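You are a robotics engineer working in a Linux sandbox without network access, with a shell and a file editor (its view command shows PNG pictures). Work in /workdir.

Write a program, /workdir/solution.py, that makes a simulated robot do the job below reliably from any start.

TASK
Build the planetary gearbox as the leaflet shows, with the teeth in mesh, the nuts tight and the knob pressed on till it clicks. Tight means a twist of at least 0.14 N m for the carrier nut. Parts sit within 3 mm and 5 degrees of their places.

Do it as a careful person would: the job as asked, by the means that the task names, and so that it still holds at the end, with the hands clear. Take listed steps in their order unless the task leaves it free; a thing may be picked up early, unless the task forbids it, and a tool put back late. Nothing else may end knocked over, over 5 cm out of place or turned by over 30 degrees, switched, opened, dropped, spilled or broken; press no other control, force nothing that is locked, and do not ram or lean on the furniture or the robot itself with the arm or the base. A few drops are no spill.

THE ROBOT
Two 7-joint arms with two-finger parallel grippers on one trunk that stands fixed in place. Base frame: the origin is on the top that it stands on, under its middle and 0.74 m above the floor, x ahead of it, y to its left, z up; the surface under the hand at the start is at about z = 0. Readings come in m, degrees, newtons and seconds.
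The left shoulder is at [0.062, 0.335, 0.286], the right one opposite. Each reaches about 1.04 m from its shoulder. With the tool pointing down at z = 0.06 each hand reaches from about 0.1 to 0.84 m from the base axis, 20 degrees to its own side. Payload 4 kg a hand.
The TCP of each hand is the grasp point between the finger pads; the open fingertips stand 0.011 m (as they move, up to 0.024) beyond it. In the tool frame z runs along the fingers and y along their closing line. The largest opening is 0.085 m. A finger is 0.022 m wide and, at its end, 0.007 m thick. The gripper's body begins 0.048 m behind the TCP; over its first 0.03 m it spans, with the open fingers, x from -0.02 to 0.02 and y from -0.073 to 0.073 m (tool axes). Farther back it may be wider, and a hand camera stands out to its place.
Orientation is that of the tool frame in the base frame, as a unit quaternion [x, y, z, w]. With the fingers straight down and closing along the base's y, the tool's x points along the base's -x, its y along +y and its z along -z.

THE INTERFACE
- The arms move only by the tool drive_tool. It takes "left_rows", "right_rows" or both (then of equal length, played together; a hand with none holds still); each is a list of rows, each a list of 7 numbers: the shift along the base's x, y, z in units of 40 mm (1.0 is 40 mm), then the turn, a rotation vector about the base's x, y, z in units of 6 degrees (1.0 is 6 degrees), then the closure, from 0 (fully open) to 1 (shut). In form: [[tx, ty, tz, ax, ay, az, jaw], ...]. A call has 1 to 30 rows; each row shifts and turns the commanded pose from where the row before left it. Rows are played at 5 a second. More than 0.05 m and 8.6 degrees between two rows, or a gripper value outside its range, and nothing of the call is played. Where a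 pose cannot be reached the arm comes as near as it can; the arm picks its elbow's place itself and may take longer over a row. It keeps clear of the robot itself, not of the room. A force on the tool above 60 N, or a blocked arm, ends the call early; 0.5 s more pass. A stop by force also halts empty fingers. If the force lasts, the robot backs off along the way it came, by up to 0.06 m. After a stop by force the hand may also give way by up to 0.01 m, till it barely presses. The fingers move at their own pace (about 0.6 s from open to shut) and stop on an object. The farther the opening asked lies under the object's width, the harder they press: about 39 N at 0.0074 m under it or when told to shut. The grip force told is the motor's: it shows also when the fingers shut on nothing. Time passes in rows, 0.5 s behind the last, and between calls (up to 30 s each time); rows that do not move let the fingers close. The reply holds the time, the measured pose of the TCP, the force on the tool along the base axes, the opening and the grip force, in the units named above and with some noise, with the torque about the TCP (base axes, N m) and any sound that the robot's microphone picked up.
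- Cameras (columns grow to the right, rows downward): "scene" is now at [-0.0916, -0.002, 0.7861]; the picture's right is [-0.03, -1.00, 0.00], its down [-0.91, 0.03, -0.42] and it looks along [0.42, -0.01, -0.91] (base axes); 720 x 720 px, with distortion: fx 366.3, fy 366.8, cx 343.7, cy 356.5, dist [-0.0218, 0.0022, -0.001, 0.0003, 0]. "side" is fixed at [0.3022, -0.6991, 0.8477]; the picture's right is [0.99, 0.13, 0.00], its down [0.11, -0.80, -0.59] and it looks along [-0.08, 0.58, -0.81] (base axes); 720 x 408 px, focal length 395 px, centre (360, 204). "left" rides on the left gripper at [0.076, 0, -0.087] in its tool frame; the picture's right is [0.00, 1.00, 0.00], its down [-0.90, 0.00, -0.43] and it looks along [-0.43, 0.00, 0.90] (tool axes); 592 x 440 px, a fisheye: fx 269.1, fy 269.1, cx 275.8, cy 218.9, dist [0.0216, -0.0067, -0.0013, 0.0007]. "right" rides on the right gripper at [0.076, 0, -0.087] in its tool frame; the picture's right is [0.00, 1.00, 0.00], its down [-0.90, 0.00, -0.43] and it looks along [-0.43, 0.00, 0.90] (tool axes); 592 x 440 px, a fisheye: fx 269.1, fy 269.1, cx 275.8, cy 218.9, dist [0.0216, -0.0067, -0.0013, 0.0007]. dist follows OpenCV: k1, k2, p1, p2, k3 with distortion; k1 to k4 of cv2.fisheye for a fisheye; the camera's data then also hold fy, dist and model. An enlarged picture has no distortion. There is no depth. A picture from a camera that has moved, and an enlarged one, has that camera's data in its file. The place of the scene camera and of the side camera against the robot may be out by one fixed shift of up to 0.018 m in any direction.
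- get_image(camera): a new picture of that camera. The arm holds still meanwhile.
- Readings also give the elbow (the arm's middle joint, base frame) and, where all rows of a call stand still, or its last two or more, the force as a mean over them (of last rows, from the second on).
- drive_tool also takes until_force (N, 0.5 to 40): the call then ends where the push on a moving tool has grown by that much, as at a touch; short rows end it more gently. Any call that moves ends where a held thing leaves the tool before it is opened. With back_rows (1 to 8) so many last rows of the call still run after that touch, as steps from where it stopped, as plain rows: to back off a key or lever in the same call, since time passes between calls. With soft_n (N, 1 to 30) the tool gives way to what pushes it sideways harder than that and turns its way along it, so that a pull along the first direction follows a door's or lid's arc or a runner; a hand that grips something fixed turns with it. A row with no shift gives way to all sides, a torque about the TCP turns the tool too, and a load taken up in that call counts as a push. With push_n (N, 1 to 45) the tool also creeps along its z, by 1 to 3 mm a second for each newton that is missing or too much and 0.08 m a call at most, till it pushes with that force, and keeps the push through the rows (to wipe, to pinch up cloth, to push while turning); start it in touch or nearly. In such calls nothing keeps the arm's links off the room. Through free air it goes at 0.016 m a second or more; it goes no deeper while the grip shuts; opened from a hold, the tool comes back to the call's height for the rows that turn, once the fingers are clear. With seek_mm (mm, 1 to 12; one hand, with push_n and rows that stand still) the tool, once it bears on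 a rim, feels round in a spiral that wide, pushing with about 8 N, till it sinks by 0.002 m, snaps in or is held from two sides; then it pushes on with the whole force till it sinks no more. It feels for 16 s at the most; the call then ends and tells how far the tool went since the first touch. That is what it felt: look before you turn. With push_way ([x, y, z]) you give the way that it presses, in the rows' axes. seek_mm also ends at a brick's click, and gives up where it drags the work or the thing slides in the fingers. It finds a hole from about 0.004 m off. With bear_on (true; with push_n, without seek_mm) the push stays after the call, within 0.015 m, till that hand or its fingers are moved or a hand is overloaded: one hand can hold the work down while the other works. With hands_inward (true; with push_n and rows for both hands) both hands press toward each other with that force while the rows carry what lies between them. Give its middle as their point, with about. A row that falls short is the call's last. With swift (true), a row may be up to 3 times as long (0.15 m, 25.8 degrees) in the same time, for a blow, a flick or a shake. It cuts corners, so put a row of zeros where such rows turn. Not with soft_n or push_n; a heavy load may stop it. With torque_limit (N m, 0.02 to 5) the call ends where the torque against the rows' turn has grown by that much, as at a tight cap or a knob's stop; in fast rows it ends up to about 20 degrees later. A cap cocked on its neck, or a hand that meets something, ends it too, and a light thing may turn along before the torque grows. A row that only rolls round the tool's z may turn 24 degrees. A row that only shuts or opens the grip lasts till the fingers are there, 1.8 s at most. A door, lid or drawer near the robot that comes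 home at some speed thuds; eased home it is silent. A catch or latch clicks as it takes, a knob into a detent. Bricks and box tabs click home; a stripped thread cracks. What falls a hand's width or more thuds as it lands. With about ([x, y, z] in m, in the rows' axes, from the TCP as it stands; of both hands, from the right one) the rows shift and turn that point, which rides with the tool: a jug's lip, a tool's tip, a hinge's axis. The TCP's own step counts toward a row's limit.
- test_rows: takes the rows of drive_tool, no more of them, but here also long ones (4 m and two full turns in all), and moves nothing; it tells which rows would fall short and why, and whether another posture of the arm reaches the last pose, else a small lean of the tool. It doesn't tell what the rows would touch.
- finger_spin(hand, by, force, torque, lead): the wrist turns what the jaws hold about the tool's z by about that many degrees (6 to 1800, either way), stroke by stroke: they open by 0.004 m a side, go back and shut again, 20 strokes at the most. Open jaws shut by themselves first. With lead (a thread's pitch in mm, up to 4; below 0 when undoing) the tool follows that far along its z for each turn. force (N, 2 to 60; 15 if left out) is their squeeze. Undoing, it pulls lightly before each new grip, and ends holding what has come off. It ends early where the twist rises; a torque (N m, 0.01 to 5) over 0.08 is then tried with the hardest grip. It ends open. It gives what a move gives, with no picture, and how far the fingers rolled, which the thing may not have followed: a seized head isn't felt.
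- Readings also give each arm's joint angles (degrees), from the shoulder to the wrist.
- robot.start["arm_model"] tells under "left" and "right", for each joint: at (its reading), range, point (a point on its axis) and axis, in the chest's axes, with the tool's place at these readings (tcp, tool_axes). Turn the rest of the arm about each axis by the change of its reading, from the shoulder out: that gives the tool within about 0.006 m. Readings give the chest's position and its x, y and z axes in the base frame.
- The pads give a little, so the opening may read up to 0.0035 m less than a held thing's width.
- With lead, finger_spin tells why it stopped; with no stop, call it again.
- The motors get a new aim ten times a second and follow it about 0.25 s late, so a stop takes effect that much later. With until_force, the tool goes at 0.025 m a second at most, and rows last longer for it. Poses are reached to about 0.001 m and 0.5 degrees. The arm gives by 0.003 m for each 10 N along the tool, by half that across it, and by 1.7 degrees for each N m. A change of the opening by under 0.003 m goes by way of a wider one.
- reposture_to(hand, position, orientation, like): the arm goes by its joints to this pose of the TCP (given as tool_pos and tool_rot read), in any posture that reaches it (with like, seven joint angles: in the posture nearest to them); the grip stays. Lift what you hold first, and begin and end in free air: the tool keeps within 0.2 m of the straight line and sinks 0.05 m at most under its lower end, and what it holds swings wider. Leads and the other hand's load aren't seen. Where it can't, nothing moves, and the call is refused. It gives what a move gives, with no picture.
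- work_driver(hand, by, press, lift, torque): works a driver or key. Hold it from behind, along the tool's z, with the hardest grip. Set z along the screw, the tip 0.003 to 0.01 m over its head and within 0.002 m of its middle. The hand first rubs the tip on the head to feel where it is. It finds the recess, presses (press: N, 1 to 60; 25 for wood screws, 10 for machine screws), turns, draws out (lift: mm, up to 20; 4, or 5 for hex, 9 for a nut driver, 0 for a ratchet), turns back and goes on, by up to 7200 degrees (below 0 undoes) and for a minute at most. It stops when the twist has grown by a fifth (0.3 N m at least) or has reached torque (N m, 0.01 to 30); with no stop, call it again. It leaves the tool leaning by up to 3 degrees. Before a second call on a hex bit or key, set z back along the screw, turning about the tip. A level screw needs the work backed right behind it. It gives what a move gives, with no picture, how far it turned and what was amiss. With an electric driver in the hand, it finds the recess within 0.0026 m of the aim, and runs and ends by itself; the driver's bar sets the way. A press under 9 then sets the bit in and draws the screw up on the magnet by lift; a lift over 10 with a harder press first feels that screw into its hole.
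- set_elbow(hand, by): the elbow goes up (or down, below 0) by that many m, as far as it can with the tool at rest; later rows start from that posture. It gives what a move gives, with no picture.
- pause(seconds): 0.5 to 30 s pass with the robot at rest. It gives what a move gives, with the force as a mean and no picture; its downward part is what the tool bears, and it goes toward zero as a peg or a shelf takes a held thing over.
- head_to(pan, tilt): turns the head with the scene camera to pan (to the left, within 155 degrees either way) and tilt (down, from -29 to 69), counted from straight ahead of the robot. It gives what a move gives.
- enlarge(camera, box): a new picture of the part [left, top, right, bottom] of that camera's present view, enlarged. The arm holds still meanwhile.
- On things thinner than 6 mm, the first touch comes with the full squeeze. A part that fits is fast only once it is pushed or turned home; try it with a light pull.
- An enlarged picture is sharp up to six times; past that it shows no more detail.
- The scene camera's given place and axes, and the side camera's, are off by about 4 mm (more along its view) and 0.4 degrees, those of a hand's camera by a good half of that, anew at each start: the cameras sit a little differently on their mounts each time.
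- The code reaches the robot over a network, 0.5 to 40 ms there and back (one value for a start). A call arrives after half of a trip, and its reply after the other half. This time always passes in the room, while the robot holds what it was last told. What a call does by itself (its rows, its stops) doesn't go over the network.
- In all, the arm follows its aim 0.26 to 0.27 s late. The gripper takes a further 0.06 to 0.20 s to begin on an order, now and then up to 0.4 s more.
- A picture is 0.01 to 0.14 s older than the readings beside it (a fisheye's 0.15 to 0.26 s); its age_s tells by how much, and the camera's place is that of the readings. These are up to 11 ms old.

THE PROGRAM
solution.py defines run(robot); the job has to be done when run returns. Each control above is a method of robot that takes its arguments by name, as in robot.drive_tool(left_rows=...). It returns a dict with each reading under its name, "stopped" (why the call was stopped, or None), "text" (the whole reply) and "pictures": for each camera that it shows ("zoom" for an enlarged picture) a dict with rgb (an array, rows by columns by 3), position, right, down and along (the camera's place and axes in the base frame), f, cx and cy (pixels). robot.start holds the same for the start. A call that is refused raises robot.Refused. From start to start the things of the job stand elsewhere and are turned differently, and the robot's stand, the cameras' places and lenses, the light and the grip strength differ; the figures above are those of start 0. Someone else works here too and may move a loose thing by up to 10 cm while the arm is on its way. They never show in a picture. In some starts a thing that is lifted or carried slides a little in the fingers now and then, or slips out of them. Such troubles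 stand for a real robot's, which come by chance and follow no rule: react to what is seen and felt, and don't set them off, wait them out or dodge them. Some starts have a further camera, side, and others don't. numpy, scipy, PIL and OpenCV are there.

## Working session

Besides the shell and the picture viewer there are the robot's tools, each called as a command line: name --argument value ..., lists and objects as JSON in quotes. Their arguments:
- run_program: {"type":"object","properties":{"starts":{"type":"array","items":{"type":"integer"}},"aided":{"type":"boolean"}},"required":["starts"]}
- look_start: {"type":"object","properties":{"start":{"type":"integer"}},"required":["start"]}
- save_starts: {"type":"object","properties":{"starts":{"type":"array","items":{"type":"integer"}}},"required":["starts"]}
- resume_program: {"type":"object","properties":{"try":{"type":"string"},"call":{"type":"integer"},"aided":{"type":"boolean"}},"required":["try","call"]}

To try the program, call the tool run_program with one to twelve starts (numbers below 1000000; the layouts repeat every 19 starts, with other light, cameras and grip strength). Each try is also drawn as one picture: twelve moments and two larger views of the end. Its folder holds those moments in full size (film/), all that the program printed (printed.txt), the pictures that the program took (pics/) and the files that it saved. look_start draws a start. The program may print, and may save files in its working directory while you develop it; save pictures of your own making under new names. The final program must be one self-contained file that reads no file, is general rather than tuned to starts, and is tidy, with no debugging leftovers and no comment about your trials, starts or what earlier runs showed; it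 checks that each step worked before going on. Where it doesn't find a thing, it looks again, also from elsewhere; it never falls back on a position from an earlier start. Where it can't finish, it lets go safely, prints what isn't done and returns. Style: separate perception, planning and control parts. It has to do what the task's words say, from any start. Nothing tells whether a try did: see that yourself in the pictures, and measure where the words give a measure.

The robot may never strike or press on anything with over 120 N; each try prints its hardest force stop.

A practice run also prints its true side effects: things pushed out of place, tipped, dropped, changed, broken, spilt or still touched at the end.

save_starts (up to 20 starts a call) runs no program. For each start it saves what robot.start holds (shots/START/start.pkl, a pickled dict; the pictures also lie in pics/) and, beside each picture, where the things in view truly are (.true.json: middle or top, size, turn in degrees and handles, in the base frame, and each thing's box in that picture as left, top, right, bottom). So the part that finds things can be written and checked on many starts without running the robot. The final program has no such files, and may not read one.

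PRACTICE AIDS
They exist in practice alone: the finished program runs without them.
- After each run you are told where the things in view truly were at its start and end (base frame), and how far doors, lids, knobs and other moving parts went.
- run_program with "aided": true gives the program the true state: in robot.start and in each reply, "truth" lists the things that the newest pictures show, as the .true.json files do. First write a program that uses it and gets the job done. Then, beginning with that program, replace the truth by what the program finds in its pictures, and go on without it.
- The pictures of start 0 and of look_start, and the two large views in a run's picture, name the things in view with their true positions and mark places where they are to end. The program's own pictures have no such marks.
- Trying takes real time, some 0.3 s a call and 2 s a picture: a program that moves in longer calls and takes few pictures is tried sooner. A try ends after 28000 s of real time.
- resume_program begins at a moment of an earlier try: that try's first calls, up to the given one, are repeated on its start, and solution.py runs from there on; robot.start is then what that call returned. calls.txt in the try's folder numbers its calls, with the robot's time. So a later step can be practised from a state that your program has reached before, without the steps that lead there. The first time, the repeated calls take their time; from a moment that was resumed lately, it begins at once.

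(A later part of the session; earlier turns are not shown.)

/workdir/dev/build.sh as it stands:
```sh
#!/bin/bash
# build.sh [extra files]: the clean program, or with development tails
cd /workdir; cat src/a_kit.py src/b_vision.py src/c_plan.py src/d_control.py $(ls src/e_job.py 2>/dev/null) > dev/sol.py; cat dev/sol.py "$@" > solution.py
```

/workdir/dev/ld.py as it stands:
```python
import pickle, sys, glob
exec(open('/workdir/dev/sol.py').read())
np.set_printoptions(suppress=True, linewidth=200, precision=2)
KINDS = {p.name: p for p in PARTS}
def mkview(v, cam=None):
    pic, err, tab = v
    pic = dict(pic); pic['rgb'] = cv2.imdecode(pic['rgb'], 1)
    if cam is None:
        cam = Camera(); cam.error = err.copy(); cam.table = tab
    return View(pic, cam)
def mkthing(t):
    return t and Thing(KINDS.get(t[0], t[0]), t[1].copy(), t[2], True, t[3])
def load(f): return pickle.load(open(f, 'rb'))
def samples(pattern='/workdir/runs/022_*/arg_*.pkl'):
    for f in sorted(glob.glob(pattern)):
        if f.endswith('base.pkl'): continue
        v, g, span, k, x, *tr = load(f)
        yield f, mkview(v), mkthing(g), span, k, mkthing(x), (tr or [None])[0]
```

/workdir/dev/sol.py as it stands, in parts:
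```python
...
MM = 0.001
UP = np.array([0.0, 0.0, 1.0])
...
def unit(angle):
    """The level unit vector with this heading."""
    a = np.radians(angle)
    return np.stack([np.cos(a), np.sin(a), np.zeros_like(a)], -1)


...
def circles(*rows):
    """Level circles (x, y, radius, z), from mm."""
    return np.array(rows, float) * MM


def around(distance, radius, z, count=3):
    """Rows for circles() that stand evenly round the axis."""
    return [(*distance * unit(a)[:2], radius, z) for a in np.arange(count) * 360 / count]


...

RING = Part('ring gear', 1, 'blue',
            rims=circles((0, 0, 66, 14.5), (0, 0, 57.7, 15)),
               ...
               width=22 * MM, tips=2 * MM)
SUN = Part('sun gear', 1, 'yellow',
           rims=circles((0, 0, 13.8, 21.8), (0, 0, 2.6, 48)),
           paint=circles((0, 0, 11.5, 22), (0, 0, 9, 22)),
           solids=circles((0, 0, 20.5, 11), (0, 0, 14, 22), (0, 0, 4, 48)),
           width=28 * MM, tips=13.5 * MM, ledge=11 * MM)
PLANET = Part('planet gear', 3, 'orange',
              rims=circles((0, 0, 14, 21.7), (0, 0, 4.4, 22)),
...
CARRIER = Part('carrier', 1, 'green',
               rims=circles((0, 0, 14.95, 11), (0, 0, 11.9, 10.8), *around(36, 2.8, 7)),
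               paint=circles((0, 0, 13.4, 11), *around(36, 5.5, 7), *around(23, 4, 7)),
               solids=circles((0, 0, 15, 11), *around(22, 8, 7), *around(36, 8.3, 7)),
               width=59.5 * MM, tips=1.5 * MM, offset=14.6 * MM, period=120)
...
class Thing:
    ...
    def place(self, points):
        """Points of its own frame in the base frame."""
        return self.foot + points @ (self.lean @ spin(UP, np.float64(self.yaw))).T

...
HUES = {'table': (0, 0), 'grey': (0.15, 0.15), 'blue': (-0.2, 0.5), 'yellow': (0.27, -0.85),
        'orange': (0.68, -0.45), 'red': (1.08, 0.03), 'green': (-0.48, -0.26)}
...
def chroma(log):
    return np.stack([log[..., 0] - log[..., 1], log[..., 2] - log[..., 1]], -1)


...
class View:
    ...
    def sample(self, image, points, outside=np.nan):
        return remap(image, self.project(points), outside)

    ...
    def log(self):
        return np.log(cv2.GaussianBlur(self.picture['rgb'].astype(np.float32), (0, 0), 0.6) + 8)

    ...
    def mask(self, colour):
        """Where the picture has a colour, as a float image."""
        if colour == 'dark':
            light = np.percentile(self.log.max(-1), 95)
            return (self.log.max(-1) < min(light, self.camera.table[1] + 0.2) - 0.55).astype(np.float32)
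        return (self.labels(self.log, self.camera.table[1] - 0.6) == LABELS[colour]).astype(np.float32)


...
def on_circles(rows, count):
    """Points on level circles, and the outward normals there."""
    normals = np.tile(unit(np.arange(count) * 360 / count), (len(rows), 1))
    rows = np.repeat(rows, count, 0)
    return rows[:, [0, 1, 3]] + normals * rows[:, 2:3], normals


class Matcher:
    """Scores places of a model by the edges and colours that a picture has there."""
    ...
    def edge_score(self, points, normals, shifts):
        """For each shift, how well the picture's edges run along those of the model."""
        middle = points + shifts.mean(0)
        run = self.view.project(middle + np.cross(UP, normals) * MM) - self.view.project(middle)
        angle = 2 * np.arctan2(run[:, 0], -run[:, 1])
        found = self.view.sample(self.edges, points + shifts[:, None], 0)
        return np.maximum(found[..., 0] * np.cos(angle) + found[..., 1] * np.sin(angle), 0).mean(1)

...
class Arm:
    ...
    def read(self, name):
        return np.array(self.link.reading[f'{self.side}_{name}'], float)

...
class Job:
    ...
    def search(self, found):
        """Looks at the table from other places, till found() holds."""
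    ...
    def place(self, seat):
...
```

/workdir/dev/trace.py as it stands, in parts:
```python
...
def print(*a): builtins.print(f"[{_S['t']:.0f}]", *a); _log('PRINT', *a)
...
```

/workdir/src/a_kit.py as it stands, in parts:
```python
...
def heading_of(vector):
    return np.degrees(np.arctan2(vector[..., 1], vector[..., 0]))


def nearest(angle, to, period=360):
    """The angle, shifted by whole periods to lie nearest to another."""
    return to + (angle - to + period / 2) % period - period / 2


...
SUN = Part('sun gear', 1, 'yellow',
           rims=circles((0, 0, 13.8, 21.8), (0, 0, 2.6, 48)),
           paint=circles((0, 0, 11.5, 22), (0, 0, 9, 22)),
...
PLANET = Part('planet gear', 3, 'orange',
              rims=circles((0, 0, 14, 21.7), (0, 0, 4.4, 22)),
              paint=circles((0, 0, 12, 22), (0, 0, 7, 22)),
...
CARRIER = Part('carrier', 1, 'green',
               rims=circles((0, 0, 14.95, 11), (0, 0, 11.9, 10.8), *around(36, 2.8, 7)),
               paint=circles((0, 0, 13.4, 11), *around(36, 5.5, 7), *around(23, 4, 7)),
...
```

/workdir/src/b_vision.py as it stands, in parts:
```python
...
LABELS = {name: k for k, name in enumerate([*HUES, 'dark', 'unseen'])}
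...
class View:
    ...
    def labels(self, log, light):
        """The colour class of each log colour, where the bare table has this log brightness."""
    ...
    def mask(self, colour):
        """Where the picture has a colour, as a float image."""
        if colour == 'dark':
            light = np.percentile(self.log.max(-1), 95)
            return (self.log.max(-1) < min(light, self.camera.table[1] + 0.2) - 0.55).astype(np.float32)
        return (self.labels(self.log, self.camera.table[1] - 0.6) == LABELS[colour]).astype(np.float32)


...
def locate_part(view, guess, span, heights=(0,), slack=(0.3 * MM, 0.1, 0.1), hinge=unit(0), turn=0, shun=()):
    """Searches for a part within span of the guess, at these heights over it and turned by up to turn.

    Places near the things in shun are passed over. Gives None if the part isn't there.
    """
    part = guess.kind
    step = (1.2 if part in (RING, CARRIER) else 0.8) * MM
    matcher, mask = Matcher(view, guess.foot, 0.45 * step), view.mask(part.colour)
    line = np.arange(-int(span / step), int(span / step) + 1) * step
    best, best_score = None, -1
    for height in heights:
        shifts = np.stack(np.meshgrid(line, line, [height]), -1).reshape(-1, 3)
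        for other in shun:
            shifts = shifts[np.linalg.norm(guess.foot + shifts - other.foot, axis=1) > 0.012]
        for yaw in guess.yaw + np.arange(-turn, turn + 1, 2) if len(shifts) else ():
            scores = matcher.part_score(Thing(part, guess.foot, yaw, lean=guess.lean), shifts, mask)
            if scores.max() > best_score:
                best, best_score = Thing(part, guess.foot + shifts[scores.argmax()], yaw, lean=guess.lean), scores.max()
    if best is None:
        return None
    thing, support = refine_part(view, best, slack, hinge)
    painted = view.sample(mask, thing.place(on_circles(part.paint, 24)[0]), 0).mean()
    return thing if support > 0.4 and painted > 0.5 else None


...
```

View /workdir/pics/s.png

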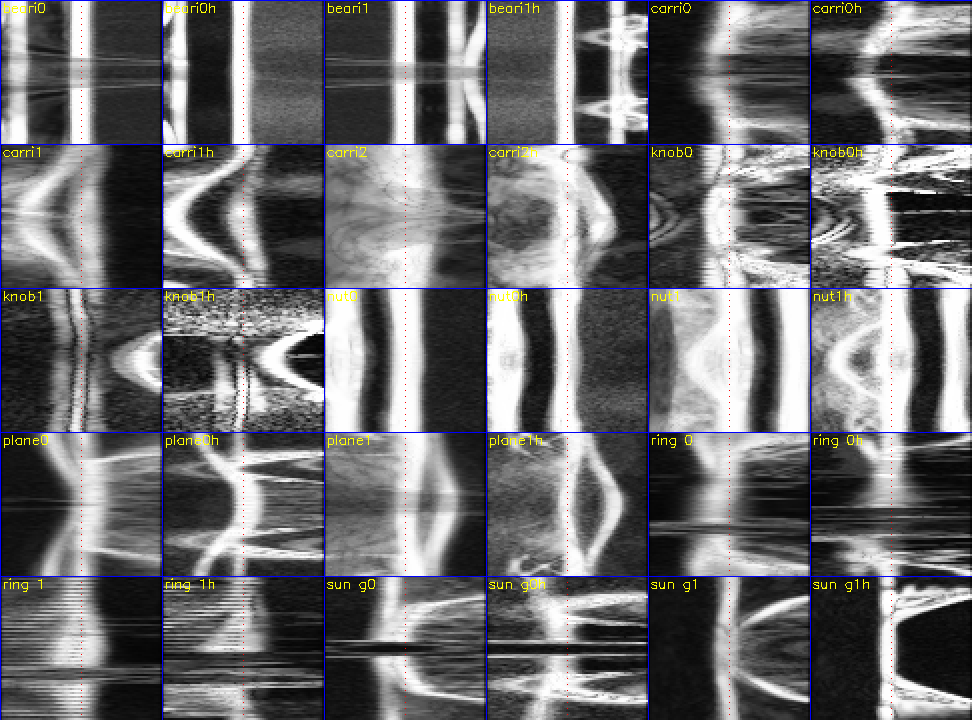

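```bash
cd /workdir/dev; cat > /tmp/a.py <<'EOF'
exec(open('/workdir/dev/ld.py').read())
import collections
from scipy.ndimage import maximum_filter
acc = collections.defaultdict(list)
RNG = {'ring gear': (54, 70, 15), 'bearing': (3, 13, 7), 'sun gear': (8, 18, 22), 'planet gear': (2, 17, 22), 'carrier': (8, 18, 11), 'nut': (1, 11, 14), 'knob': (8, 20, 17)}
for f, v, g, span, k, x, tr in samples():
    if span == 0.022 or (span == 0.014): continue
    if span == 0.005:
        if x is None: continue
    jobs = [(g.kind.name, 0, *RNG[g.kind.name])]
    if g.kind is SUN: jobs.append(('shaft', 0, 1, 6, 48))
    if g.kind is CARRIER: jobs.append(('hole', 36, 1, 10, 7))
    m = Matcher(v, g.foot, 0.08 * MM)
    for name, d, r0, r1, top in jobs:
        R, Z = np.arange(r0, r1, .1), np.arange(top - 4, top + 2.01, .2)
        out = np.zeros((len(Z), len(R)))
        for i, r in enumerate(R):
            pts, nrm = on_circles(circles(*around(d, r, top, 3 if d else 1)), 36)
            out[:, i] = m.edge_score(g.place(pts), g.place(nrm) - g.foot, (Z - top)[:, None] * MM * UP)
        acc[name, span].append((out, R, Z))
rows = []
for key in sorted(acc):
    m = np.mean([a[0] for a in acc[key]], 0); _, R, Z = acc[key][0]
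    pk = np.argwhere((m == maximum_filter(m, (7, 5))) & (m > .45 * m.max()))
    print(key, len(acc[key]), sorted([(round(R[b], 1), round(Z[a], 1), round(m[a, b], 2)) for a, b in pk], key=lambda t: -t[2])[:7])
EOF
python3 /tmp/a.py | sed 's/np.float64//g; s/[()]//g' 
```

```text
'bearing', 0.003 26 [9.1, 6.6, 0.71, 6.3, 6.6, 0.64, 11.0, 5.6, 0.57, 4.7, 6.6, 0.57, 10.5, 6.8, 0.57, 12.0, 3.4, 0.47, 3.9, 7.8, 0.46]
'bearing', 0.005 26 [10.4, 6.8, 0.52, 9.2, 6.4, 0.49, 6.3, 6.6, 0.49, 4.2, 5.8, 0.46, 4.7, 6.6, 0.45, 10.0, 5.4, 0.44, 11.6, 3.2, 0.33]
'carrier', 0.003 5 [11.9, 10.6, 0.74, 11.3, 9.0, 0.73, 14.9, 10.0, 0.68, 10.3, 13.0, 0.54, 9.7, 12.4, 0.53, 10.5, 10.8, 0.51, 13.9, 7.0, 0.47]
'carrier', 0.005 5 [11.2, 9.2, 0.73, 14.9, 10.2, 0.67, 10.4, 7.6, 0.6, 11.8, 10.4, 0.54, 8.3, 8.2, 0.53, 10.2, 10.6, 0.53, 13.1, 7.0, 0.47]
'hole', 0.003 5 [8.3, 7.0, 0.51, 2.5, 7.2, 0.5, 3.1, 6.6, 0.44, 9.2, 4.2, 0.35, 1.0, 3.4, 0.29]
'hole', 0.005 5 [2.8, 6.8, 0.71, 8.2, 7.0, 0.36]
'knob', 0.003 2 [15.7, 16.2, 0.76, 16.6, 14.6, 0.74, 12.8, 19.0, 0.5, 12.8, 18.0, 0.48, 16.6, 18.2, 0.46]
'knob', 0.005 2 [15.8, 14.2, 0.77, 16.7, 13.0, 0.62, 15.5, 13.0, 0.55, 13.3, 17.2, 0.47, 12.7, 18.0, 0.42, 19.0, 16.2, 0.37, 17.7, 13.4, 0.36]
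'nut', 0.003 6 [1.6, 13.8, 0.93, 2.7, 13.4, 0.92, 4.4, 13.6, 0.92, 3.6, 11.8, 0.61, 3.5, 15.4, 0.61, 3.1, 11.0, 0.59, 9.4, 13.6, 0.51]
'nut', 0.005 9 [2.9, 14.2, 0.7, 4.3, 14.0, 0.67, 2.2, 12.8, 0.62, 2.8, 12.0, 0.58, 3.6, 13.2, 0.58, 9.3, 13.6, 0.48, 3.4, 15.2, 0.44]
'planet gear', 0.003 16 [5.1, 22.6, 0.64, 4.8, 21.4, 0.63, 14.1, 21.6, 0.61, 3.7, 22.4, 0.59, 13.7, 22.8, 0.59, 2.4, 22.8, 0.47, 4.6, 24.0, 0.47]
'planet gear', 0.005 16 [4.7, 22.0, 0.51, 13.7, 21.6, 0.49, 15.6, 19.2, 0.27]
'ring gear', 0.003 6 [65.9, 14.2, 0.77, 57.6, 16.0, 0.42, 66.7, 17.0, 0.37, 68.9, 16.6, 0.36]
'ring gear', 0.005 6 [65.2, 14.2, 0.51, 67.0, 12.8, 0.4, 55.2, 16.6, 0.29, 54.4, 17.0, 0.29, 57.5, 14.8, 0.27, 58.2, 13.8, 0.26]
'shaft', 0.003 6 [2.7, 48.4, 0.44, 3.6, 46.8, 0.28, 3.8, 45.6, 0.27, 3.6, 50.0, 0.24]
'shaft', 0.005 6 [2.5, 47.6, 0.36, 3.7, 44.2, 0.3, 3.8, 45.8, 0.3, 2.7, 44.0, 0.23]
'sun gear', 0.003 6 [13.6, 22.0, 0.56, 15.4, 18.0, 0.33]
'sun gear', 0.005 6 [13.4, 21.4, 0.53, 14.0, 20.4, 0.42, 15.8, 18.0, 0.25]
```

```bash
cd /workdir; for s in 0 3 9 1 2 8; do echo "-- $s"; grep -h -A1 "FIT.*span 0.005" runs/022_start$s/log.txt | grep -v '^--' | paste - - | sed -E 's/ +FIT (\w+) span 0.005 guess \[[^]]*\] -> /\1 /; s/.yaw., [-0-9.]+, .lean., //; s/ [0-9.]+s\s+/ /; s/ yaw.*//' | awk '{print}' | python3 -c "
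import sys,re
for l in sys.stdin:
    n=[float(x) for x in re.findall(r'-?\d+\.?\d*',l.split('TRUE')[1])]
    if (max(abs(n[0]),abs(n[1]))>1.3 and not l.startswith('carrier')) or abs(n[2])>1.2 or n[4]>0 or 'None' in l: print(l.strip())
"; done
```

```text
-- 0
bearing ([0.56, -1.23, -0.33], [-0.5, -0.3, 0.0]) 0.88 TRUE [-0.3, -0.4] z [-2.0, 5.0] tilt 0
bearing ([0.39, -0.27, -0.16], [0.0, -0.3, -0.0]) 0.95 TRUE [1.0, -0.3] z [-0.8, 7.2] tilt 1
planet ([0.04, 0.37, -0.06], [0.0, 0.0, 0.0]) 0.84 TRUE [0.7, -1.4] z [-0.7, 21.3] tilt 0
nut ([1.61, -0.21, -0.03], [-0.0, -0.0, -0.0]) 0.78 TRUE [1.0, -0.4] z [-1.5, 12.5] tilt 0
nut ([1.03, 1.2, -0.07], [0.1, -0.0, 0.0]) 0.72 TRUE [0.7, -0.3] z [-1.7, 12.3] tilt 0
bearing ([0.1, -0.78, -0.14], [-0.2, -0.1, -0.0]) 0.93 TRUE [0.5, -1.4] z [-0.5, 7.5] tilt 1
-- 3
sun None 0.42 TRUE [0.2, -0.2] z [-1.1, 46.9] tilt 0
sun ([0.09, 0.06, -0.15], [-0.1, -0.1, -0.0]) 0.62 TRUE [0.2, 0.6] z [0.3, 48.3] tilt 1
nut ([0.21, 0.16, -0.02], [-0.0, -0.0, 0.0]) 0.75 TRUE [-0.1, 0.2] z [-0.3, 13.7] tilt 1
-- 9
ring ([-0.05, -0.91, -0.28], [-0.3, -0.3, 0.0]) 0.53 TRUE [0.3, -0.1] z [-0.9, 15.1] tilt 1
bearing ([-0.06, 0.77, 0.07], [0.0, 0.1, 0.0]) 0.97 TRUE [-0.0, -0.0] z [0.7, 7.7] tilt 1
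bearing ([0.49, 0.23, -0.13], [-0.2, 0.2, 0.0]) 0.98 TRUE [-0.0, 0.7] z [-0.8, 7.2] tilt 1
planet ([0.1, 0.13, -0.09], [-0.0, 0.0, 0.0]) 0.8 TRUE [0.2, -0.4] z [-1.3, 20.7] tilt 1
carrier ([0.03, 0.29, -0.34], [-0.0, 0.2, -0.0]) 0.48 TRUE [9.6, -0.2] z [-1.8, 10.2] tilt 0
-- 1
ring ([-1.4, -1.82, -0.32], [-0.2, -0.4, -0.0]) 0.57 TRUE [-2.1, -1.3] z [-0.8, 15.2] tilt 0
bearing ([0.15, -0.21, -0.15], [-0.0, -0.2, 0.0]) 0.99 TRUE [-0.6, -0.7] z [-0.7, 7.3] tilt 1
planet ([0.83, -0.11, 0.07], [0.0, 0.2, 0.0]) 0.71 TRUE [-0.2, -0.3] z [-0.6, 22.4] tilt 1
-- 2
bearing ([0.28, -0.51, -0.05], [-0.1, -0.1, -0.0]) 0.99 TRUE [-0.0, -0.9] z [-0.1, 6.9] tilt 1
bearing ([-0.34, -0.59, -0.19], [-0.3, 0.2, -0.0]) 0.99 TRUE [-0.3, -0.5] z [-1.3, 5.7] tilt 0
planet ([-0.52, 0.01, 0.01], [0.0, 0.2, -0.0]) 0.73 TRUE [-2.0, -0.1] z [-0.5, 21.5] tilt 0
-- 8
planet ([0.75, 0.17, -0.06], [0.1, -0.0, -0.0]) 0.77 TRUE [-0.5, -1.0] z [-1.7, 21.3] tilt 0
```

```bash
cd /workdir; cat > dev/ins.py <<'EOF'
import sys,re,glob
for f in sorted(glob.glob(sys.argv[1]+'/log.txt')):
    L=open(f).read().split('\n'); out=[]; cur=None; ins=False
    for l in L:
        if l.startswith('== ') and 'DONE' not in l: name=l[3:].split(' t')[0][:4]+''.join(re.findall(r'pin (\d)',l)); ins=False; stops=[]
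        m=re.search(r'FIT.*span 0.005',l)
        if m: ins=True; stops=[]
        if ins and 'until_force' in l and 'stopped' in l: stops.append(re.search(r' p\[[^,]*, [^,]*, ([^\]]*)\]',l)[1].split('.')[0])
        if l.startswith('== DONE'): out.append(name+(':'+','.join(stops) if stops else ''))
    print(f.split('/')[-2],' '.join(out))
EOF
python3 dev/ins.py 'runs/022_*'; grep -h "BASE" runs/022_start3/log.txt | cut -c1-110 | head -60 | awk 'NR%2==1' | head -24
```

```text
022_start0 ring bear bear1 bear2 bear3 sun  plan1:59 plan2 plan3:65,66,59 carr nut 1 nut 2:90 nut 3:83 bear knob:86
022_start1 ring bear bear1 bear2 bear3 sun :58 plan1
022_start2 ring bear bear1 bear2 bear3 sun  plan1:59 plan2:57 plan3 carr
022_start3 ring bear bear1 bear2:64,63 bear3 sun  plan1:67,66,67 plan2:65,64,61,60,62,60,60,61,60,60,61,60,59,61,63,54 plan3:67,59,53 carr nut 1:81 nut 2:81 nut 3:81 bear knob:86
022_start8 ring bear bear1 bear2 bear3 sun  plan1:66,62,62,60,62,58 plan2:66,66,65,66,65 plan3:54 carr
022_start9 ring bear bear1 bear2:63 bear3 sun  plan1:75,64,59,60,54 plan2:54 plan3:66 carr
  BASE 1 ((12, 6, 3),) ([339.83, 217.91], 2.54, 'moved', [2.83, -3.09], 0.04) 
  BASE 1 () ([336.28, 220.67], 2.61, 'moved', [0.18, -0.01], 0.03) 
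  BASE 1 () ([336.43, 220.55], 2.55, 'moved', [0.08, -0.12], -0.03) 
  BASE 1 () ([335.94, 220.42], 2.58, 'moved', [-0.51, 0.05], -0.01) 
  BASE 1 () ([336.34, 221.11], 2.56, 'moved', [0.22, 0.65], -0.06) 
  BASE 1 () ([336.09, 220.41], 2.56, 'moved', [-0.53, 0.12], 0.01) 
  BASE 1 ((12, 6, 3),) ([337.35, 221.96], 2.56, 'moved', [0.91, 1.52], 0.01) 
  BASE 1 () ([336.44, 221.24], 2.59, 'moved', [0.13, 0.21], 0.04) 
  BASE 1 () ([336.72, 220.94], 2.54, 'moved', [0.18, -0.14], 0.0) 
  BASE 1 () ([336.17, 221.09], 2.59, 'moved', [-0.38, -0.02], 0.1) 
  BASE 1 () ([336.49, 220.95], 2.57, 'moved', [-0.18, -0.28], 0.04) 
  BASE 1 () ([336.3, 220.81], 2.58, 'moved', [-0.01, -0.22], -0.03) 
  BASE 1 () ([336.18, 220.91], 2.63, 'moved', [0.09, -0.1], 0.02) 
  BASE 1 () ([335.48, 220.54], 2.31, 'moved', [-0.29, -0.77], -0.21) 
  BASE 1 () ([334.51, 221.85], 2.69, 'moved', [-1.61, 1.34], 0.37) 
  BASE 1 () ([332.49, 222.03], 1.37, 'moved', [-1.8, 0.1], -1.36) 
  BASE 1 () ([332.93, 221.78], 1.34, 'moved', [0.27, 0.05], 0.02) 
  BASE 1 () ([332.57, 221.41], 1.35, 'moved', [0.11, -0.02], 0.01) 
```

```bash
cd /workdir; sed -n '/== planet gear on pin 2/,/== DONE planet gear on pin 2/p' runs/022_start3/log.txt | sed -n '/span 0.005/,$p' | sed -E "s/ t[0-9.]+ drive_ . n[0-9]+//; s/ stopped in.*/ STOP/; s/\{'until_force': 4\} //; s/ w[0-9.]+//; s/, /,/g" | awk '!/d\[0.0,0.0,0.0\] r0.0/ || prev ~ /-2.0\]/ {print} {prev=$0}' | cut -c1-120 | head -100
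```

```text
  FIT planet span 0.005 guess [316.5,252.0,85.2] -> ([0.69,-1.0,-0.02],'yaw',0.0,'lean',[0.0,-0.0,0.0]) 0.82 0.2s
    TRUE [0.5,0.0] z [-1.2,20.8] tilt 0 yaw 112.0
  #273 d[-0.0,0.9,-20.2] r-0.0  p[316.2,251.5,103.8] F[0.2,-0.1,-1.0] 
  #274 d[0.0,0.0,-49.5] r0.0 p[316.9,252.5,65.8] F[-0.3,-0.6,0.6]  STOP
  #276 d[0.0,0.0,-2.0] r0.0  p[317.1,252.2,64.1] F[0.0,-0.9,2.3] 
  #277 d[0.0,0.0,0.0] r0.0  p[317.2,252.3,64.1] F[-0.05,-0.21,1.57] 
  #278 d[0.0,-0.1,0.0] r0.0  p[317.1,252.3,64.1] F[-0.32,0.09,1.37] 
  #279 d[0.0,0.0,-10.2] r0.0 p[317.3,251.9,64.1] F[0.0,-0.2,-0.1]  STOP
  #281 d[0.0,0.0,-2.0] r0.0  p[317.3,252.2,63.2] F[-1.2,-0.2,4.6] 
  #282 d[0.0,0.0,0.0] r0.0  p[317.3,252.2,63.2] F[-0.93,0.58,4.19] 
  #283 d[-0.1,0.1,0.0] r0.0  p[317.0,252.4,63.0] F[0.2,0.7,5.0] 
  #284 d[0.0,0.0,4.0] r0.0  p[316.1,252.8,65.6] F[-0.6,-0.8,0.5] 
  #285 d[0.0,0.0,0.0] r7.0  p[316.7,252.8,65.2] F[0.4,0.4,-0.2] 
  #286 d[0.0,0.0,-12.5] r0.0 p[317.1,252.9,61.2] F[0.8,0.6,-0.1]  STOP
  #288 d[0.0,0.0,-2.0] r0.0  p[316.7,252.6,60.6] F[2.1,2.0,2.5] 
  #289 d[0.0,0.0,0.0] r0.0  p[316.7,252.6,60.5] F[2.0,1.44,2.43] 
  #291 d[0.0,0.0,4.0] r0.0  p[316.2,252.7,63.6] F[1.8,1.8,-0.6] 
  #292 d[0.0,0.0,0.0] r-10.5  p[316.6,253.1,63.8] F[0.4,0.3,0.6] 
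  #293 d[0.0,0.0,-9.6] r0.0 p[317.3,252.9,60.2] F[1.0,-0.4,0.7]  STOP
  #295 d[0.0,0.0,-2.0] r0.0  p[317.2,252.8,60.0] F[1.8,1.3,4.4] 
  #296 d[0.0,0.0,0.0] r0.0  p[317.1,252.8,59.9] F[1.57,1.37,5.02] 
  #297 d[-0.1,0.1,0.0] r0.0  p[317.0,252.8,59.9] F[1.63,1.44,4.77] 
  #298 d[0.0,0.0,4.0] r0.0  p[317.2,252.6,61.9] F[1.2,0.3,-0.2] 
  #299 d[0.0,0.0,0.0] r8.8  p[316.7,252.6,62.9] F[1.9,0.4,-0.3] 
  #300 d[0.0,0.0,-8.6] r0.0 p[316.8,252.7,62.9] F[0.4,0.7,0.4]  STOP
  #302 d[0.0,0.0,-2.0] r0.0  p[317.2,252.9,61.6] F[0.2,-1.7,3.9] 
  #303 d[0.0,0.0,0.0] r0.0  p[317.2,252.9,61.4] F[-0.27,-2.32,3.67] 
  #304 d[-0.1,-0.3,0.0] r0.0  p[317.2,252.8,60.4] F[1.3,1.8,2.8] 
  #305 d[0.0,0.0,-7.3] r0.0 p[317.3,252.8,60.2] F[-0.1,0.3,0.2]  STOP
  #307 d[0.0,0.0,-2.0] r0.0  p[317.1,252.8,60.1] F[1.5,2.6,4.6] 
  #308 d[0.0,0.0,0.0] r0.0  p[317.1,252.7,60.0] F[1.74,1.93,4.44] 
  #309 d[0.0,0.1,0.0] r0.0  p[317.1,252.7,59.9] F[1.8,1.9,4.8] 
  #310 d[0.0,0.0,4.0] r0.0  p[317.2,253.0,61.8] F[1.1,0.3,-0.1] 
  #311 d[0.0,0.0,0.0] r-9.6  p[317.0,252.9,62.1] F[1.8,1.8,0.4] 
  #312 d[0.0,0.0,-8.6] r0.0 p[317.2,252.5,60.2] F[1.2,0.5,1.0]  STOP
  #314 d[0.0,0.0,-2.0] r0.0  p[317.1,252.4,60.0] F[1.2,2.0,4.6] 
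  #315 d[0.0,0.0,0.0] r0.0  p[317.0,252.5,59.9] F[1.6,2.11,4.59] 
  #316 d[0.0,-0.1,0.0] r0.0  p[317.0,252.5,59.8] F[1.62,2.0,4.83] 
  #317 d[0.0,0.0,4.0] r0.0  p[316.9,252.5,62.2] F[2.1,1.3,1.1] 
  #318 d[0.0,0.0,0.0] r9.2  p[317.1,252.7,62.4] F[1.8,0.5,-0.1] 
  #319 d[0.0,0.0,-8.6] r0.0 p[317.3,252.9,61.2] F[1.7,1.2,0.1]  STOP
  #321 d[0.0,0.0,-2.0] r0.0  p[317.0,252.6,60.3] F[2.8,2.4,3.1] 
  #322 d[0.0,0.0,0.0] r0.0  p[317.0,252.6,60.2] F[2.25,1.55,3.04] 
  #323 d[0.1,0.1,0.0] r0.0  p[317.0,252.6,60.2] F[2.4,1.2,3.1] 
  #324 d[0.0,0.0,4.0] r0.0  p[316.7,252.8,63.6] F[0.6,-1.6,-0.5] 
  #325 d[0.0,0.0,0.0] r-9.4  p[316.4,252.5,63.9] F[1.1,0.8,0.5] 
  #326 d[0.0,0.0,-9.6] r0.0 p[317.2,252.6,60.3] F[1.5,-0.3,0.7]  STOP
  #328 d[0.0,0.0,-2.0] r0.0  p[317.1,252.6,60.1] F[2.1,1.8,3.3] 
  #329 d[0.0,0.0,0.0] r0.0  p[317.1,252.6,60.1] F[2.52,2.11,2.4] 
  #330 d[0.1,0.1,0.0] r0.0  p[317.0,252.6,60.1] F[2.4,2.3,2.7] 
  #331 d[0.0,0.0,4.0] r0.0  p[316.8,252.1,62.0] F[1.3,1.8,0.1] 
  #332 d[0.0,0.0,0.0] r9.3  p[317.0,253.1,62.8] F[2.0,-1.0,-0.5] 
  #333 d[0.0,0.0,-8.7] r0.0 p[317.4,252.8,60.9] F[0.3,-0.2,-1.3]  STOP
  #335 d[0.0,0.0,-2.0] r0.0  p[317.5,252.7,60.5] F[-0.1,0.5,1.6] 
  #336 d[0.0,0.0,0.0] r0.0  p[317.4,252.7,60.4] F[0.04,-0.7,1.18] 
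  #337 d[-0.0,-0.0,0.0] r0.0  p[317.3,252.5,60.6] F[0.25,-0.6,0.63] 
  #338 d[0.0,0.0,4.0] r0.0  p[316.8,252.2,63.6] F[2.3,1.2,0.8] 
  #339 d[0.0,0.0,0.0] r-9.4  p[316.7,253.0,63.9] F[0.2,0.6,0.3] 
  #340 d[0.0,0.0,-9.3] r0.0 p[317.6,252.6,61.2] F[0.7,0.5,1.0]  STOP
  #342 d[0.0,0.0,-2.0] r0.0  p[317.4,252.7,60.3] F[1.0,0.6,2.9] 
  #343 d[0.0,0.0,0.0] r0.0  p[317.4,252.7,60.3] F[0.9,0.78,2.19] 
  #344 d[-0.2,-0.1,0.0] r0.0  p[317.3,252.7,60.1] F[0.8,2.6,4.9] 
  #345 d[0.0,0.0,-5.6] r0.0 p[317.4,252.7,60.2] F[-0.2,-0.3,0.9]  STOP
  #347 d[0.0,0.0,-2.0] r0.0  p[317.4,252.7,60.1] F[-0.1,-0.5,5.1] 
  #348 d[0.0,0.0,0.0] r0.0  p[317.4,252.7,60.0] F[-0.04,-0.47,5.57] 
  #349 d[-0.1,-0.1,0.0] r0.0  p[317.2,252.8,59.9] F[1.8,-1.2,6.0] 
  #350 d[0.0,0.0,4.0] r0.0  p[317.2,252.5,61.1] F[1.6,0.9,0.0] 
  #351 d[0.0,0.0,0.0] r9.3  p[317.0,252.7,61.9] F[2.2,-0.4,-1.2] 
  #352 d[0.0,0.0,-8.6] r0.0 p[317.1,252.5,59.9] F[2.1,-0.9,0.5]  STOP
  #354 d[0.0,0.0,-2.0] r0.0  p[317.0,252.5,59.8] F[2.3,0.6,4.9] 
  #355 d[0.0,0.0,0.0] r0.0  p[317.0,252.5,59.6] F[1.83,1.46,4.72] 
  #356 d[-0.1,0.1,0.0] r0.0  p[316.9,252.5,59.6] F[1.93,1.32,4.7] 
  #357 d[0.0,0.0,4.0] r0.0  p[316.7,252.5,62.1] F[3.2,1.7,-0.2] 
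  #358 d[0.0,0.0,0.0] r-9.3  p[316.7,252.7,62.5] F[2.7,1.3,-0.7] 
  #359 d[0.0,0.0,-8.3] r0.0 p[317.2,252.6,61.4] F[1.2,-0.2,0.5]  STOP
  #361 d[0.0,0.0,-2.0] r0.0  p[316.9,252.3,60.5] F[2.3,2.2,2.1] 
  #362 d[0.0,0.0,0.0] r0.0  p[316.9,252.3,60.4] F[2.78,1.22,1.76] 
  #363 d[0.0,0.3,0.0] r0.0  p[316.9,252.3,60.4] F[2.0,0.9,0.9] 
  #364 d[0.0,0.0,4.0] r0.0  p[316.5,252.6,64.1] F[1.1,-0.5,-0.9] 
  #365 d[0.0,0.0,0.0] r9.3  p[316.5,252.7,64.6] F[0.6,0.6,-0.2] 
  #366 d[0.0,0.0,-9.8] r0.0 p[316.4,252.7,63.3] F[0.7,0.6,0.6]  STOP
  #368 d[0.0,0.0,-2.0] r0.0  p[316.8,252.8,62.9] F[-1.1,1.1,5.9] 
  #369 d[0.0,0.0,0.0] r0.0  p[316.9,252.7,62.9] F[-0.74,0.9,5.14] 
  #370 d[-0.1,0.1,0.0] r0.0  p[316.6,252.8,62.9] F[0.2,-0.6,2.3] 
  #371 d[0.0,0.0,4.0] r0.0  p[316.2,252.8,64.7] F[1.3,-2.8,-1.0] 
  #372 d[0.0,0.0,0.0] r-9.3  p[316.9,253.0,64.5] F[-0.5,-0.5,0.3] 
  #373 d[0.0,0.0,-11.7] r0.0 p[316.8,252.2,54.5] F[1.2,-1.1,1.2]  STOP
  #375 d[0.0,0.0,53.6] r0.0  p[316.5,253.1,108.2] F[0.0,0.1,1.0] 
  #377 enlarge {'camera': 'left','box': [133,0,423,283]}
  BASE 1 () ([336.49,220.95],2.57,'moved',[-0.18,-0.28],0.04) 
  #379 enlarge {'camera': 'left','box': [217,151,333,259]}
  FIT planet span 0.003 guess [317.1,251.3,15.0] -> ([0.05,-0.5,0.05],'yaw',0.0,'lean',[0.0,0.0,0.0]) 0.44 0.2s
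    TRUE [-0.1,-0.3] z [0.0,22.0] tilt 0 yaw 107.0
== DONE planet gear on pin 2
```

```bash
cd /workdir; python3 - <<'EOF'
p='src/a_kit.py'; s=open(p).read()
s=s.replace("rims=circles((0, 0, 13.8, 21.8), (0, 0, 2.6, 48))","rims=circles((0, 0, 13.6, 22), (0, 0, 2.6, 48))")
s=s.replace("rims=circles((0, 0, 14, 21.7), (0, 0, 4.4, 22))","rims=circles((0, 0, 13.6, 22), (0, 0, 5.05, 22), (0, 0, 4.5, 21.2))")
s=s.replace("rims=circles((0, 0, 14.95, 11), (0, 0, 11.9, 10.8), *around(36, 2.8, 7))","rims=circles((0, 0, 14.9, 10.4), (0, 0, 11.9, 11), (0, 0, 11.25, 9.4), *around(36, 2.8, 7))")
open(p,'w').write(s)
EOF
dev/build.sh; cd dev; cat > /tmp/a.py <<'EOF'
exec(open('/workdir/dev/ld.py').read())
import collections
acc = collections.defaultdict(list)
for f, v, g, span, k, x, tr in samples():
    if '0411' in f: continue
    t = x or g
    if t.kind.colour == 'dark': 
        acc[t.kind.name].append([v.sample(v.mask('dark'), t.place(on_circles(t.kind.paint, 24)[0]), 0).mean()] * 5); continue
    log = v.sample(v.log, t.place(on_circles(t.kind.paint, 24)[0]))
    h = chroma(log - v.camera.table) - HUES['grey']; ref = np.array(HUES[t.kind.colour]) - HUES['grey']
    ang = nearest(heading_of(h) - heading_of(ref), 0); mag = np.linalg.norm(h, axis=-1)
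    acc[t.kind.name].append([v.sample(v.mask(t.kind.colour), t.place(on_circles(t.kind.paint, 24)[0]), 0).mean(), *np.nanpercentile(ang, [30, 70]), *np.nanpercentile(mag, [30, 70])])
for k, a in acc.items(): print(k, np.min(a, 0), np.median(a, 0), np.max(a, 0))
print({k: round(float(heading_of(np.array(h) - HUES['grey']))) for k, h in HUES.items()})
EOF
python3 /tmp/a.py; grep SCENE ../runs/022_start1/log.txt | sed -E 's/bea\([^)]*\) ?//g; s/  SCENE //' | uniq | head -12
```

```text
ring gear [ 0.71 -9.18 -6.53  0.31  0.46] [ 0.91 -4.6  -0.82  0.4   0.57] [ 0.92 -0.79  1.06  0.51  0.59]
bearing [0.79 0.79 0.79 0.79 0.79] [1. 1. 1. 1. 1.] [1. 1. 1. 1. 1.]
sun gear [ 0.12 -0.81 -0.38  0.4   0.46] [0.88 0.24 0.84 0.95 1.02] [0.88 2.71 3.89 1.09 1.11]
planet gear [ 0.55 -3.53 -2.77  0.4   0.44] [1.   4.65 5.89 0.71 0.73] [ 1.   17.75 19.65  0.92  0.96]
carrier [0.79 0.89 1.27 0.49 0.52] [0.91 1.65 2.55 0.57 0.61] [1.   2.61 4.13 0.76 0.77]
nut [1. 1. 1. 1. 1.] [1. 1. 1. 1. 1.] [1. 1. 1. 1. 1.]
knob [ 0.93 -3.1  -0.88  0.61  0.85] [ 1.   -1.18  0.59  0.72  0.88] [1.   0.07 2.25 0.89 0.98]
{'table': -135, 'grey': 0, 'blue': 135, 'yellow': -83, 'orange': -49, 'red': -7, 'green': -147}
bas(271,168) rac(233,-59) rin(197,366) sun(409,138) pla(411,421) pla(421,308) car(396,38) nut(260,-275) nut(295,-98)
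bas(271,168) rac(233,-59) rin(197,366) sun(409,138) pla(411,421) pla(421,308) car(396,38) nut(260,-275) nut(295,-98) kno(91,63) nut(100,135)
bas(272,168) rac(233,-59) sun(409,138) pla(411,421) pla(421,308) car(396,38) nut(260,-275) nut(295,-98) kno(91,63) nut(100,135)
bas(271,168) rac(233,-59) sun(409,138) pla(411,421) pla(421,308) car(396,38) nut(260,-275) nut(295,-98) kno(91,63) nut(100,135)
bas(272,168) rac(233,-59) sun(409,138) pla(411,421) pla(421,308) car(396,38) nut(260,-275) nut(295,-98) kno(91,63) nut(100,135)
bas(271,168) rac(233,-59) sun(409,138) pla(411,421) pla(421,308) car(396,38) nut(260,-275) nut(295,-98) kno(91,63) nut(100,135)
bas(272,169) rac(233,-59) pla(411,421) pla(421,308) car(396,38) nut(260,-275) nut(295,-98) kno(91,63) nut(100,135)
bas(271,168) rac(233,-59) pla(421,308) car(396,38) nut(260,-275) nut(295,-98) kno(91,63) nut(100,135)
bas(271,168) rac(233,-59) car(396,38) nut(260,-275) nut(295,-98) kno(91,63) nut(100,135) pla(400,-130)
bas(271,168) rac(233,-59) car(396,38) nut(260,-275)? nut(295,-98) kno(91,63) nut(100,135) pla(400,-130)? nut(110,125)
bas(271,168) rac(233,-59) car(396,38) nut(260,-275) nut(295,-98) kno(91,63) nut(100,135) pla(400,-130) nut(110,125)?
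bas(271,168) rac(233,-59) car(396,38) nut(260,-275)? nut(295,-98) kno(91,63) nut(100,135) pla(400,-130)? nut(110,125)
```

```bash
cd /workdir; python3 - <<'EOF'
p='src/b_vision.py'; s=open(p).read()
s=s.replace("""        return (self.labels(self.log, self.camera.table[1] - 0.6) == LABELS[colour]).astype(np.float32)
""","""        way = np.subtract(HUES[colour], HUES['grey'])
        hue = chroma(self.log - self.camera.table) - HUES['grey']
        depth = hue @ way / np.linalg.norm(way)
        return ((depth > (0.42 if colour == 'green' else 0.28)) & (depth > 0.87 * np.linalg.norm(hue, axis=-1))).astype(np.float32)
""")
s=s.replace("support > 0.4 and painted > 0.5","support > 0.25 and painted > 0.5")
open(p,'w').write(s)
EOF
dev/build.sh; cd dev; cat > t_fit.py <<'EOF'
exec(open('/workdir/dev/ld.py').read())
import collections
acc = collections.defaultdict(list); sup = [0]
_r = refine_part
def refine_part(*a): x = _r(*a); sup[0] = x[1]; return x
for f, v, g, span, k, x, tr in samples(*sys.argv[1:]):
    y = locate_part(v, g, span, **k)
    if y is None: print('FAIL', f[14:], round(sup[0], 2), tr and tr['centre']); continue
    ref = g.foot if span < 0.01 or not tr or g.kind is CARRIER else np.array(tr['centre'])
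    u = unit(heading_of(v.origin - g.foot)); d = (y.foot - ref) * 1000
    acc[g.kind.name, span].append((d @ u, d @ np.cross(UP, u), sup[0]))
for k, a in sorted(acc.items()):
    a = np.array(a); print(f'{k[0]:12}{k[1]} n{len(a):3} toward {a[:,0].mean():5.2f} sd {a[:,0].std():.2f} [{a[:,0].min():5.2f} {a[:,0].max():5.2f}]  side {a[:,1].mean():5.2f} sd {a[:,1].std():.2f}  support {a[:,2].min():.2f} {np.median(a[:,2]):.2f}')
EOF
python3 t_fit.py
```

```text
FAIL 022_start3/arg_0411_planet.pkl 0.0 [0.179, 0.634, 0.011]
bearing     0.003 n 26 toward  0.11 sd 0.27 [-0.51  0.52]  side -0.06 sd 0.19  support 0.79 0.86
bearing     0.005 n 26 toward  0.27 sd 0.60 [-0.90  1.34]  side -0.07 sd 0.22  support 0.88 0.97
bearing     0.014 n 26 toward  0.03 sd 0.53 [-0.89  1.16]  side -0.02 sd 0.37  support 0.92 0.97
carrier     0.003 n  5 toward  0.16 sd 0.25 [-0.18  0.44]  side -0.07 sd 0.24  support 0.43 0.55
carrier     0.005 n  5 toward -0.01 sd 0.12 [-0.17  0.21]  side -0.06 sd 0.20  support 0.59 0.65
carrier     0.022 n  5 toward  0.08 sd 1.79 [-3.24  2.16]  side -2.09 sd 5.01  support 0.56 0.57
knob        0.003 n  2 toward -0.50 sd 0.22 [-0.72 -0.29]  side  0.04 sd 0.07  support 0.78 0.82
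knob        0.005 n  2 toward  0.72 sd 0.06 [ 0.67  0.78]  side -0.08 sd 0.03  support 0.58 0.59
knob        0.022 n  2 toward -0.14 sd 0.30 [-0.43  0.16]  side  0.31 sd 0.08  support 0.58 0.63
nut         0.003 n  6 toward  0.43 sd 0.18 [ 0.15  0.63]  side -0.05 sd 0.09  support 0.72 0.84
nut         0.005 n  9 toward  0.53 sd 0.60 [-0.25  1.62]  side -0.06 sd 0.21  support 0.64 0.78
nut         0.022 n  9 toward -0.10 sd 0.30 [-0.54  0.35]  side  0.26 sd 0.55  support 0.67 0.80
planet gear 0.003 n 16 toward  0.02 sd 0.36 [-0.46  0.91]  side -0.13 sd 0.34  support 0.41 0.51
planet gear 0.005 n 16 toward -0.11 sd 0.49 [-0.93  0.74]  side -0.01 sd 0.20  support 0.80 0.87
planet gear 0.022 n 29 toward  0.32 sd 0.53 [-0.96  1.01]  side  0.03 sd 0.39  support 0.36 0.64
ring gear   0.003 n  6 toward -0.20 sd 0.35 [-0.73  0.43]  side  0.02 sd 0.23  support 0.49 0.54
ring gear   0.005 n  6 toward -0.09 sd 0.86 [-1.10  1.54]  side -0.72 sd 0.85  support 0.53 0.58
ring gear   0.022 n  6 toward  0.28 sd 0.58 [-0.73  0.91]  side  0.21 sd 0.40  support 0.49 0.55
sun gear    0.003 n  6 toward -0.27 sd 0.22 [-0.66 -0.05]  side  0.05 sd 0.31  support 0.62 0.71
sun gear    0.005 n  7 toward  0.21 sd 0.50 [-0.41  0.82]  side -0.01 sd 0.16  support 0.64 0.66
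sun gear    0.022 n  8 toward -0.11 sd 0.46 [-0.62  0.64]  side  0.22 sd 0.24  support 0.63 0.74
```

```bash
cd /workdir; for s in 0 3; do sed -n '/== knob/,$p' runs/022_start$s/log.txt | sed -n '/span 0.005/,$p' | cut -c1-330 | head -9; done; grep -B9 -A8 "needs another grasp" runs/022_start0/log.txt | cut -c1-170; grep -c REFUSED runs/022_*/log.txt
```

```text
  FIT knob span 0.005 guess [263.5, -52.6, 84.4] -> ([0.53, 0.62, -0.15], 'yaw', -0.0, 'lean', [0.3, -0.2, -0.0]) 0.53 0.2s
    TRUE [0.5, -0.4] z [-0.4, 16.6] tilt 0 yaw 54.0
  #492 t1313.0 drive_ r n3 d[0.0, -0.9, -16.4] r-0.0  p[264.9, -54.4, 101.6] w31.6 F[0.2, -0.1, 0.3] 
  #493 t1315.1 drive_ r n8 d[0.0, 0.0, -16.0] r0.0 {'until_force': 4} p[264.4, -54.0, 87.2] w31.6 F[-1.5, 0.7, 2.8] 
  #494 t1316.6 drive_ r n8 d[0.0, 0.0, -12.0] r0.0 {'until_force': 10} p[264.4, -53.8, 86.6] w31.6 F[-0.7, 0.3, 0.2]  heard: snap stopped in row 5 (right hand): the force on the tool changed by as much as was asked; the commanded pose now lies on the row's line, as far along as t
  #495 t1318.0 drive_ r n3 d[0.0, 0.0, 0.0] r0.0  p[264.4, -53.8, 86.5] w37.2 F[0.16, 0.21, -0.03] 
  #496 t1319.3 drive_ r n4 d[0.0, 0.0, 21.9] r0.0  p[264.6, -54.2, 108.3] w37.2 F[0.1, 0.3, 0.0] 
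  #498 enlarge {'camera': 'right', 'box': [126, 42, 411, 316]}
  BASE 1 () ([264.22, -52.4], 358.99, 'moved', [0.11, 0.21], -0.01) 
  FIT knob span 0.005 guess [332.4, 221.2, 84.7] -> ([0.36, 0.56, -0.19], 'yaw', -0.0, 'lean', [0.3, -0.1, -0.0]) 0.59 0.2s
    TRUE [0.6, 0.8] z [-0.7, 17.3] tilt 0 yaw -42.0
  #610 t1460.8 drive_ r n3 d[-0.4, -0.3, -16.7] r-0.0  p[332.7, 221.1, 101.1] w31.7 F[0.6, 0.0, 0.6] 
  #611 t1462.9 drive_ r n8 d[0.0, 0.0, -16.0] r0.0 {'until_force': 4} p[332.7, 222.0, 87.2] w31.7 F[-0.2, -1.0, 3.5] 
  #612 t1464.8 drive_ r n8 d[0.0, 0.0, -12.0] r0.0 {'until_force': 10} p[333.0, 222.0, 86.3] w31.7 F[-0.4, -0.2, -0.6]  heard: snap stopped in row 7 (right hand): the force on the tool changed by as much as was asked; the commanded pose now lies on the row's line, as far along as t
  #613 t1466.3 drive_ r n3 d[0.0, 0.0, 0.0] r0.0  p[331.8, 221.7, 86.3] w37.4 F[-0.01, 0.1, 0.2] 
  #614 t1467.7 drive_ r n4 d[0.0, 0.0, 21.8] r0.0  p[332.3, 221.6, 108.1] w37.4 F[0.4, -0.2, 0.3] 
  #616 enlarge {'camera': 'right', 'box': [124, 35, 415, 316]}
  BASE 1 () ([332.57, 221.41], 1.35, 'moved', [0.11, -0.02], 0.01) 
== planet gear on pin 1 t284.3
  #177 get_image {'camera': 'scene'}
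  SCENE bas(264,-51) rac(241,-258) bea(227,-171) pla(230,345) pla(322,273) nut(398,35) nut(413,-145) car(494,-430) kno(362,-348) nut(408,-408)
  #178 t288.4 drive_ l n3 d[0.0, 0.0, 0.0] r0.0  p[263.5, -51.0, 107.5] w39.5 F[0.24, -0.17, 0.07] 
 hover planet gear left f345 t0 s1 c2.2 at [322.0, 273.0, 0.0]
  #179 t291.4 repost l n1 d[0.0, 0.0, 0.0] r0  p[321.9, 272.3, 123.4] w39.5 F[0.0, 0.4, -0.3] q[13, 13, 1, 134, 0, 33, 3]
  #181 enlarge {'camera': 'left', 'box': [222, 139, 339, 246]}
  FIT planet span 0.022 guess [321.9, 272.5, 0.0] -> ([-2.27, 1.18, 0.1], 'yaw', 0.0, 'lean', [0.0, 0.0, 0.0]) 0.64 0.3s
    TRUE [-2.9, 1.5] z [0.0, 22.0] tilt 0 yaw -137.0
PRINT Trying again: the planet gear needs another grasp
== planet gear on pin 1 t292.4
  #183 get_image {'camera': 'scene'}
  SCENE bas(264,-51) rac(241,-258) bea(227,-171) pla(230,345) pla(320,274) nut(398,35) nut(413,-145) car(494,-430) kno(362,-348) nut(408,-408)
  #184 t296.2 drive_ r n3 d[0.0, 0.0, 0.0] r0.0  p[297.3, -327.4, 603.2] w40.4 F[0.01, -0.04, 0.15] 
 hover planet gear right f435 t0 s1 c1.0 at [230.0, 345.0, 0.0]
  #185 t300.8 repost l n1 d[0.0, 0.0, 0.0] r0  p[298.3, 330.1, 603.3] w39.5 F[0.1, 0.2, -0.4] q[1, -15, 1, 65, 0, 110, 0]
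  #186 t304.1 repost r n1 d[0.0, 0.0, 0.0] r0  p[513.6, 30.7, 243.6] w39.8 F[-0.2, -0.5, 0.2] q[38, 40, -2, 60, 1, 80, -1]
  #187 t306.6 repost r n1 d[0.0, 0.0, 0.0] r0  p[229.4, 345.1, 122.8] w39.8 F[-0.1, -0.2, 0.4] q[76, 65, -1, 30, 1, 85, -1]
runs/022_start0/log.txt:0
runs/022_start1/log.txt:1
runs/022_start2/log.txt:0
runs/022_start3/log.txt:0
runs/022_start8/log.txt:0
runs/022_start9/log.txt:0
```

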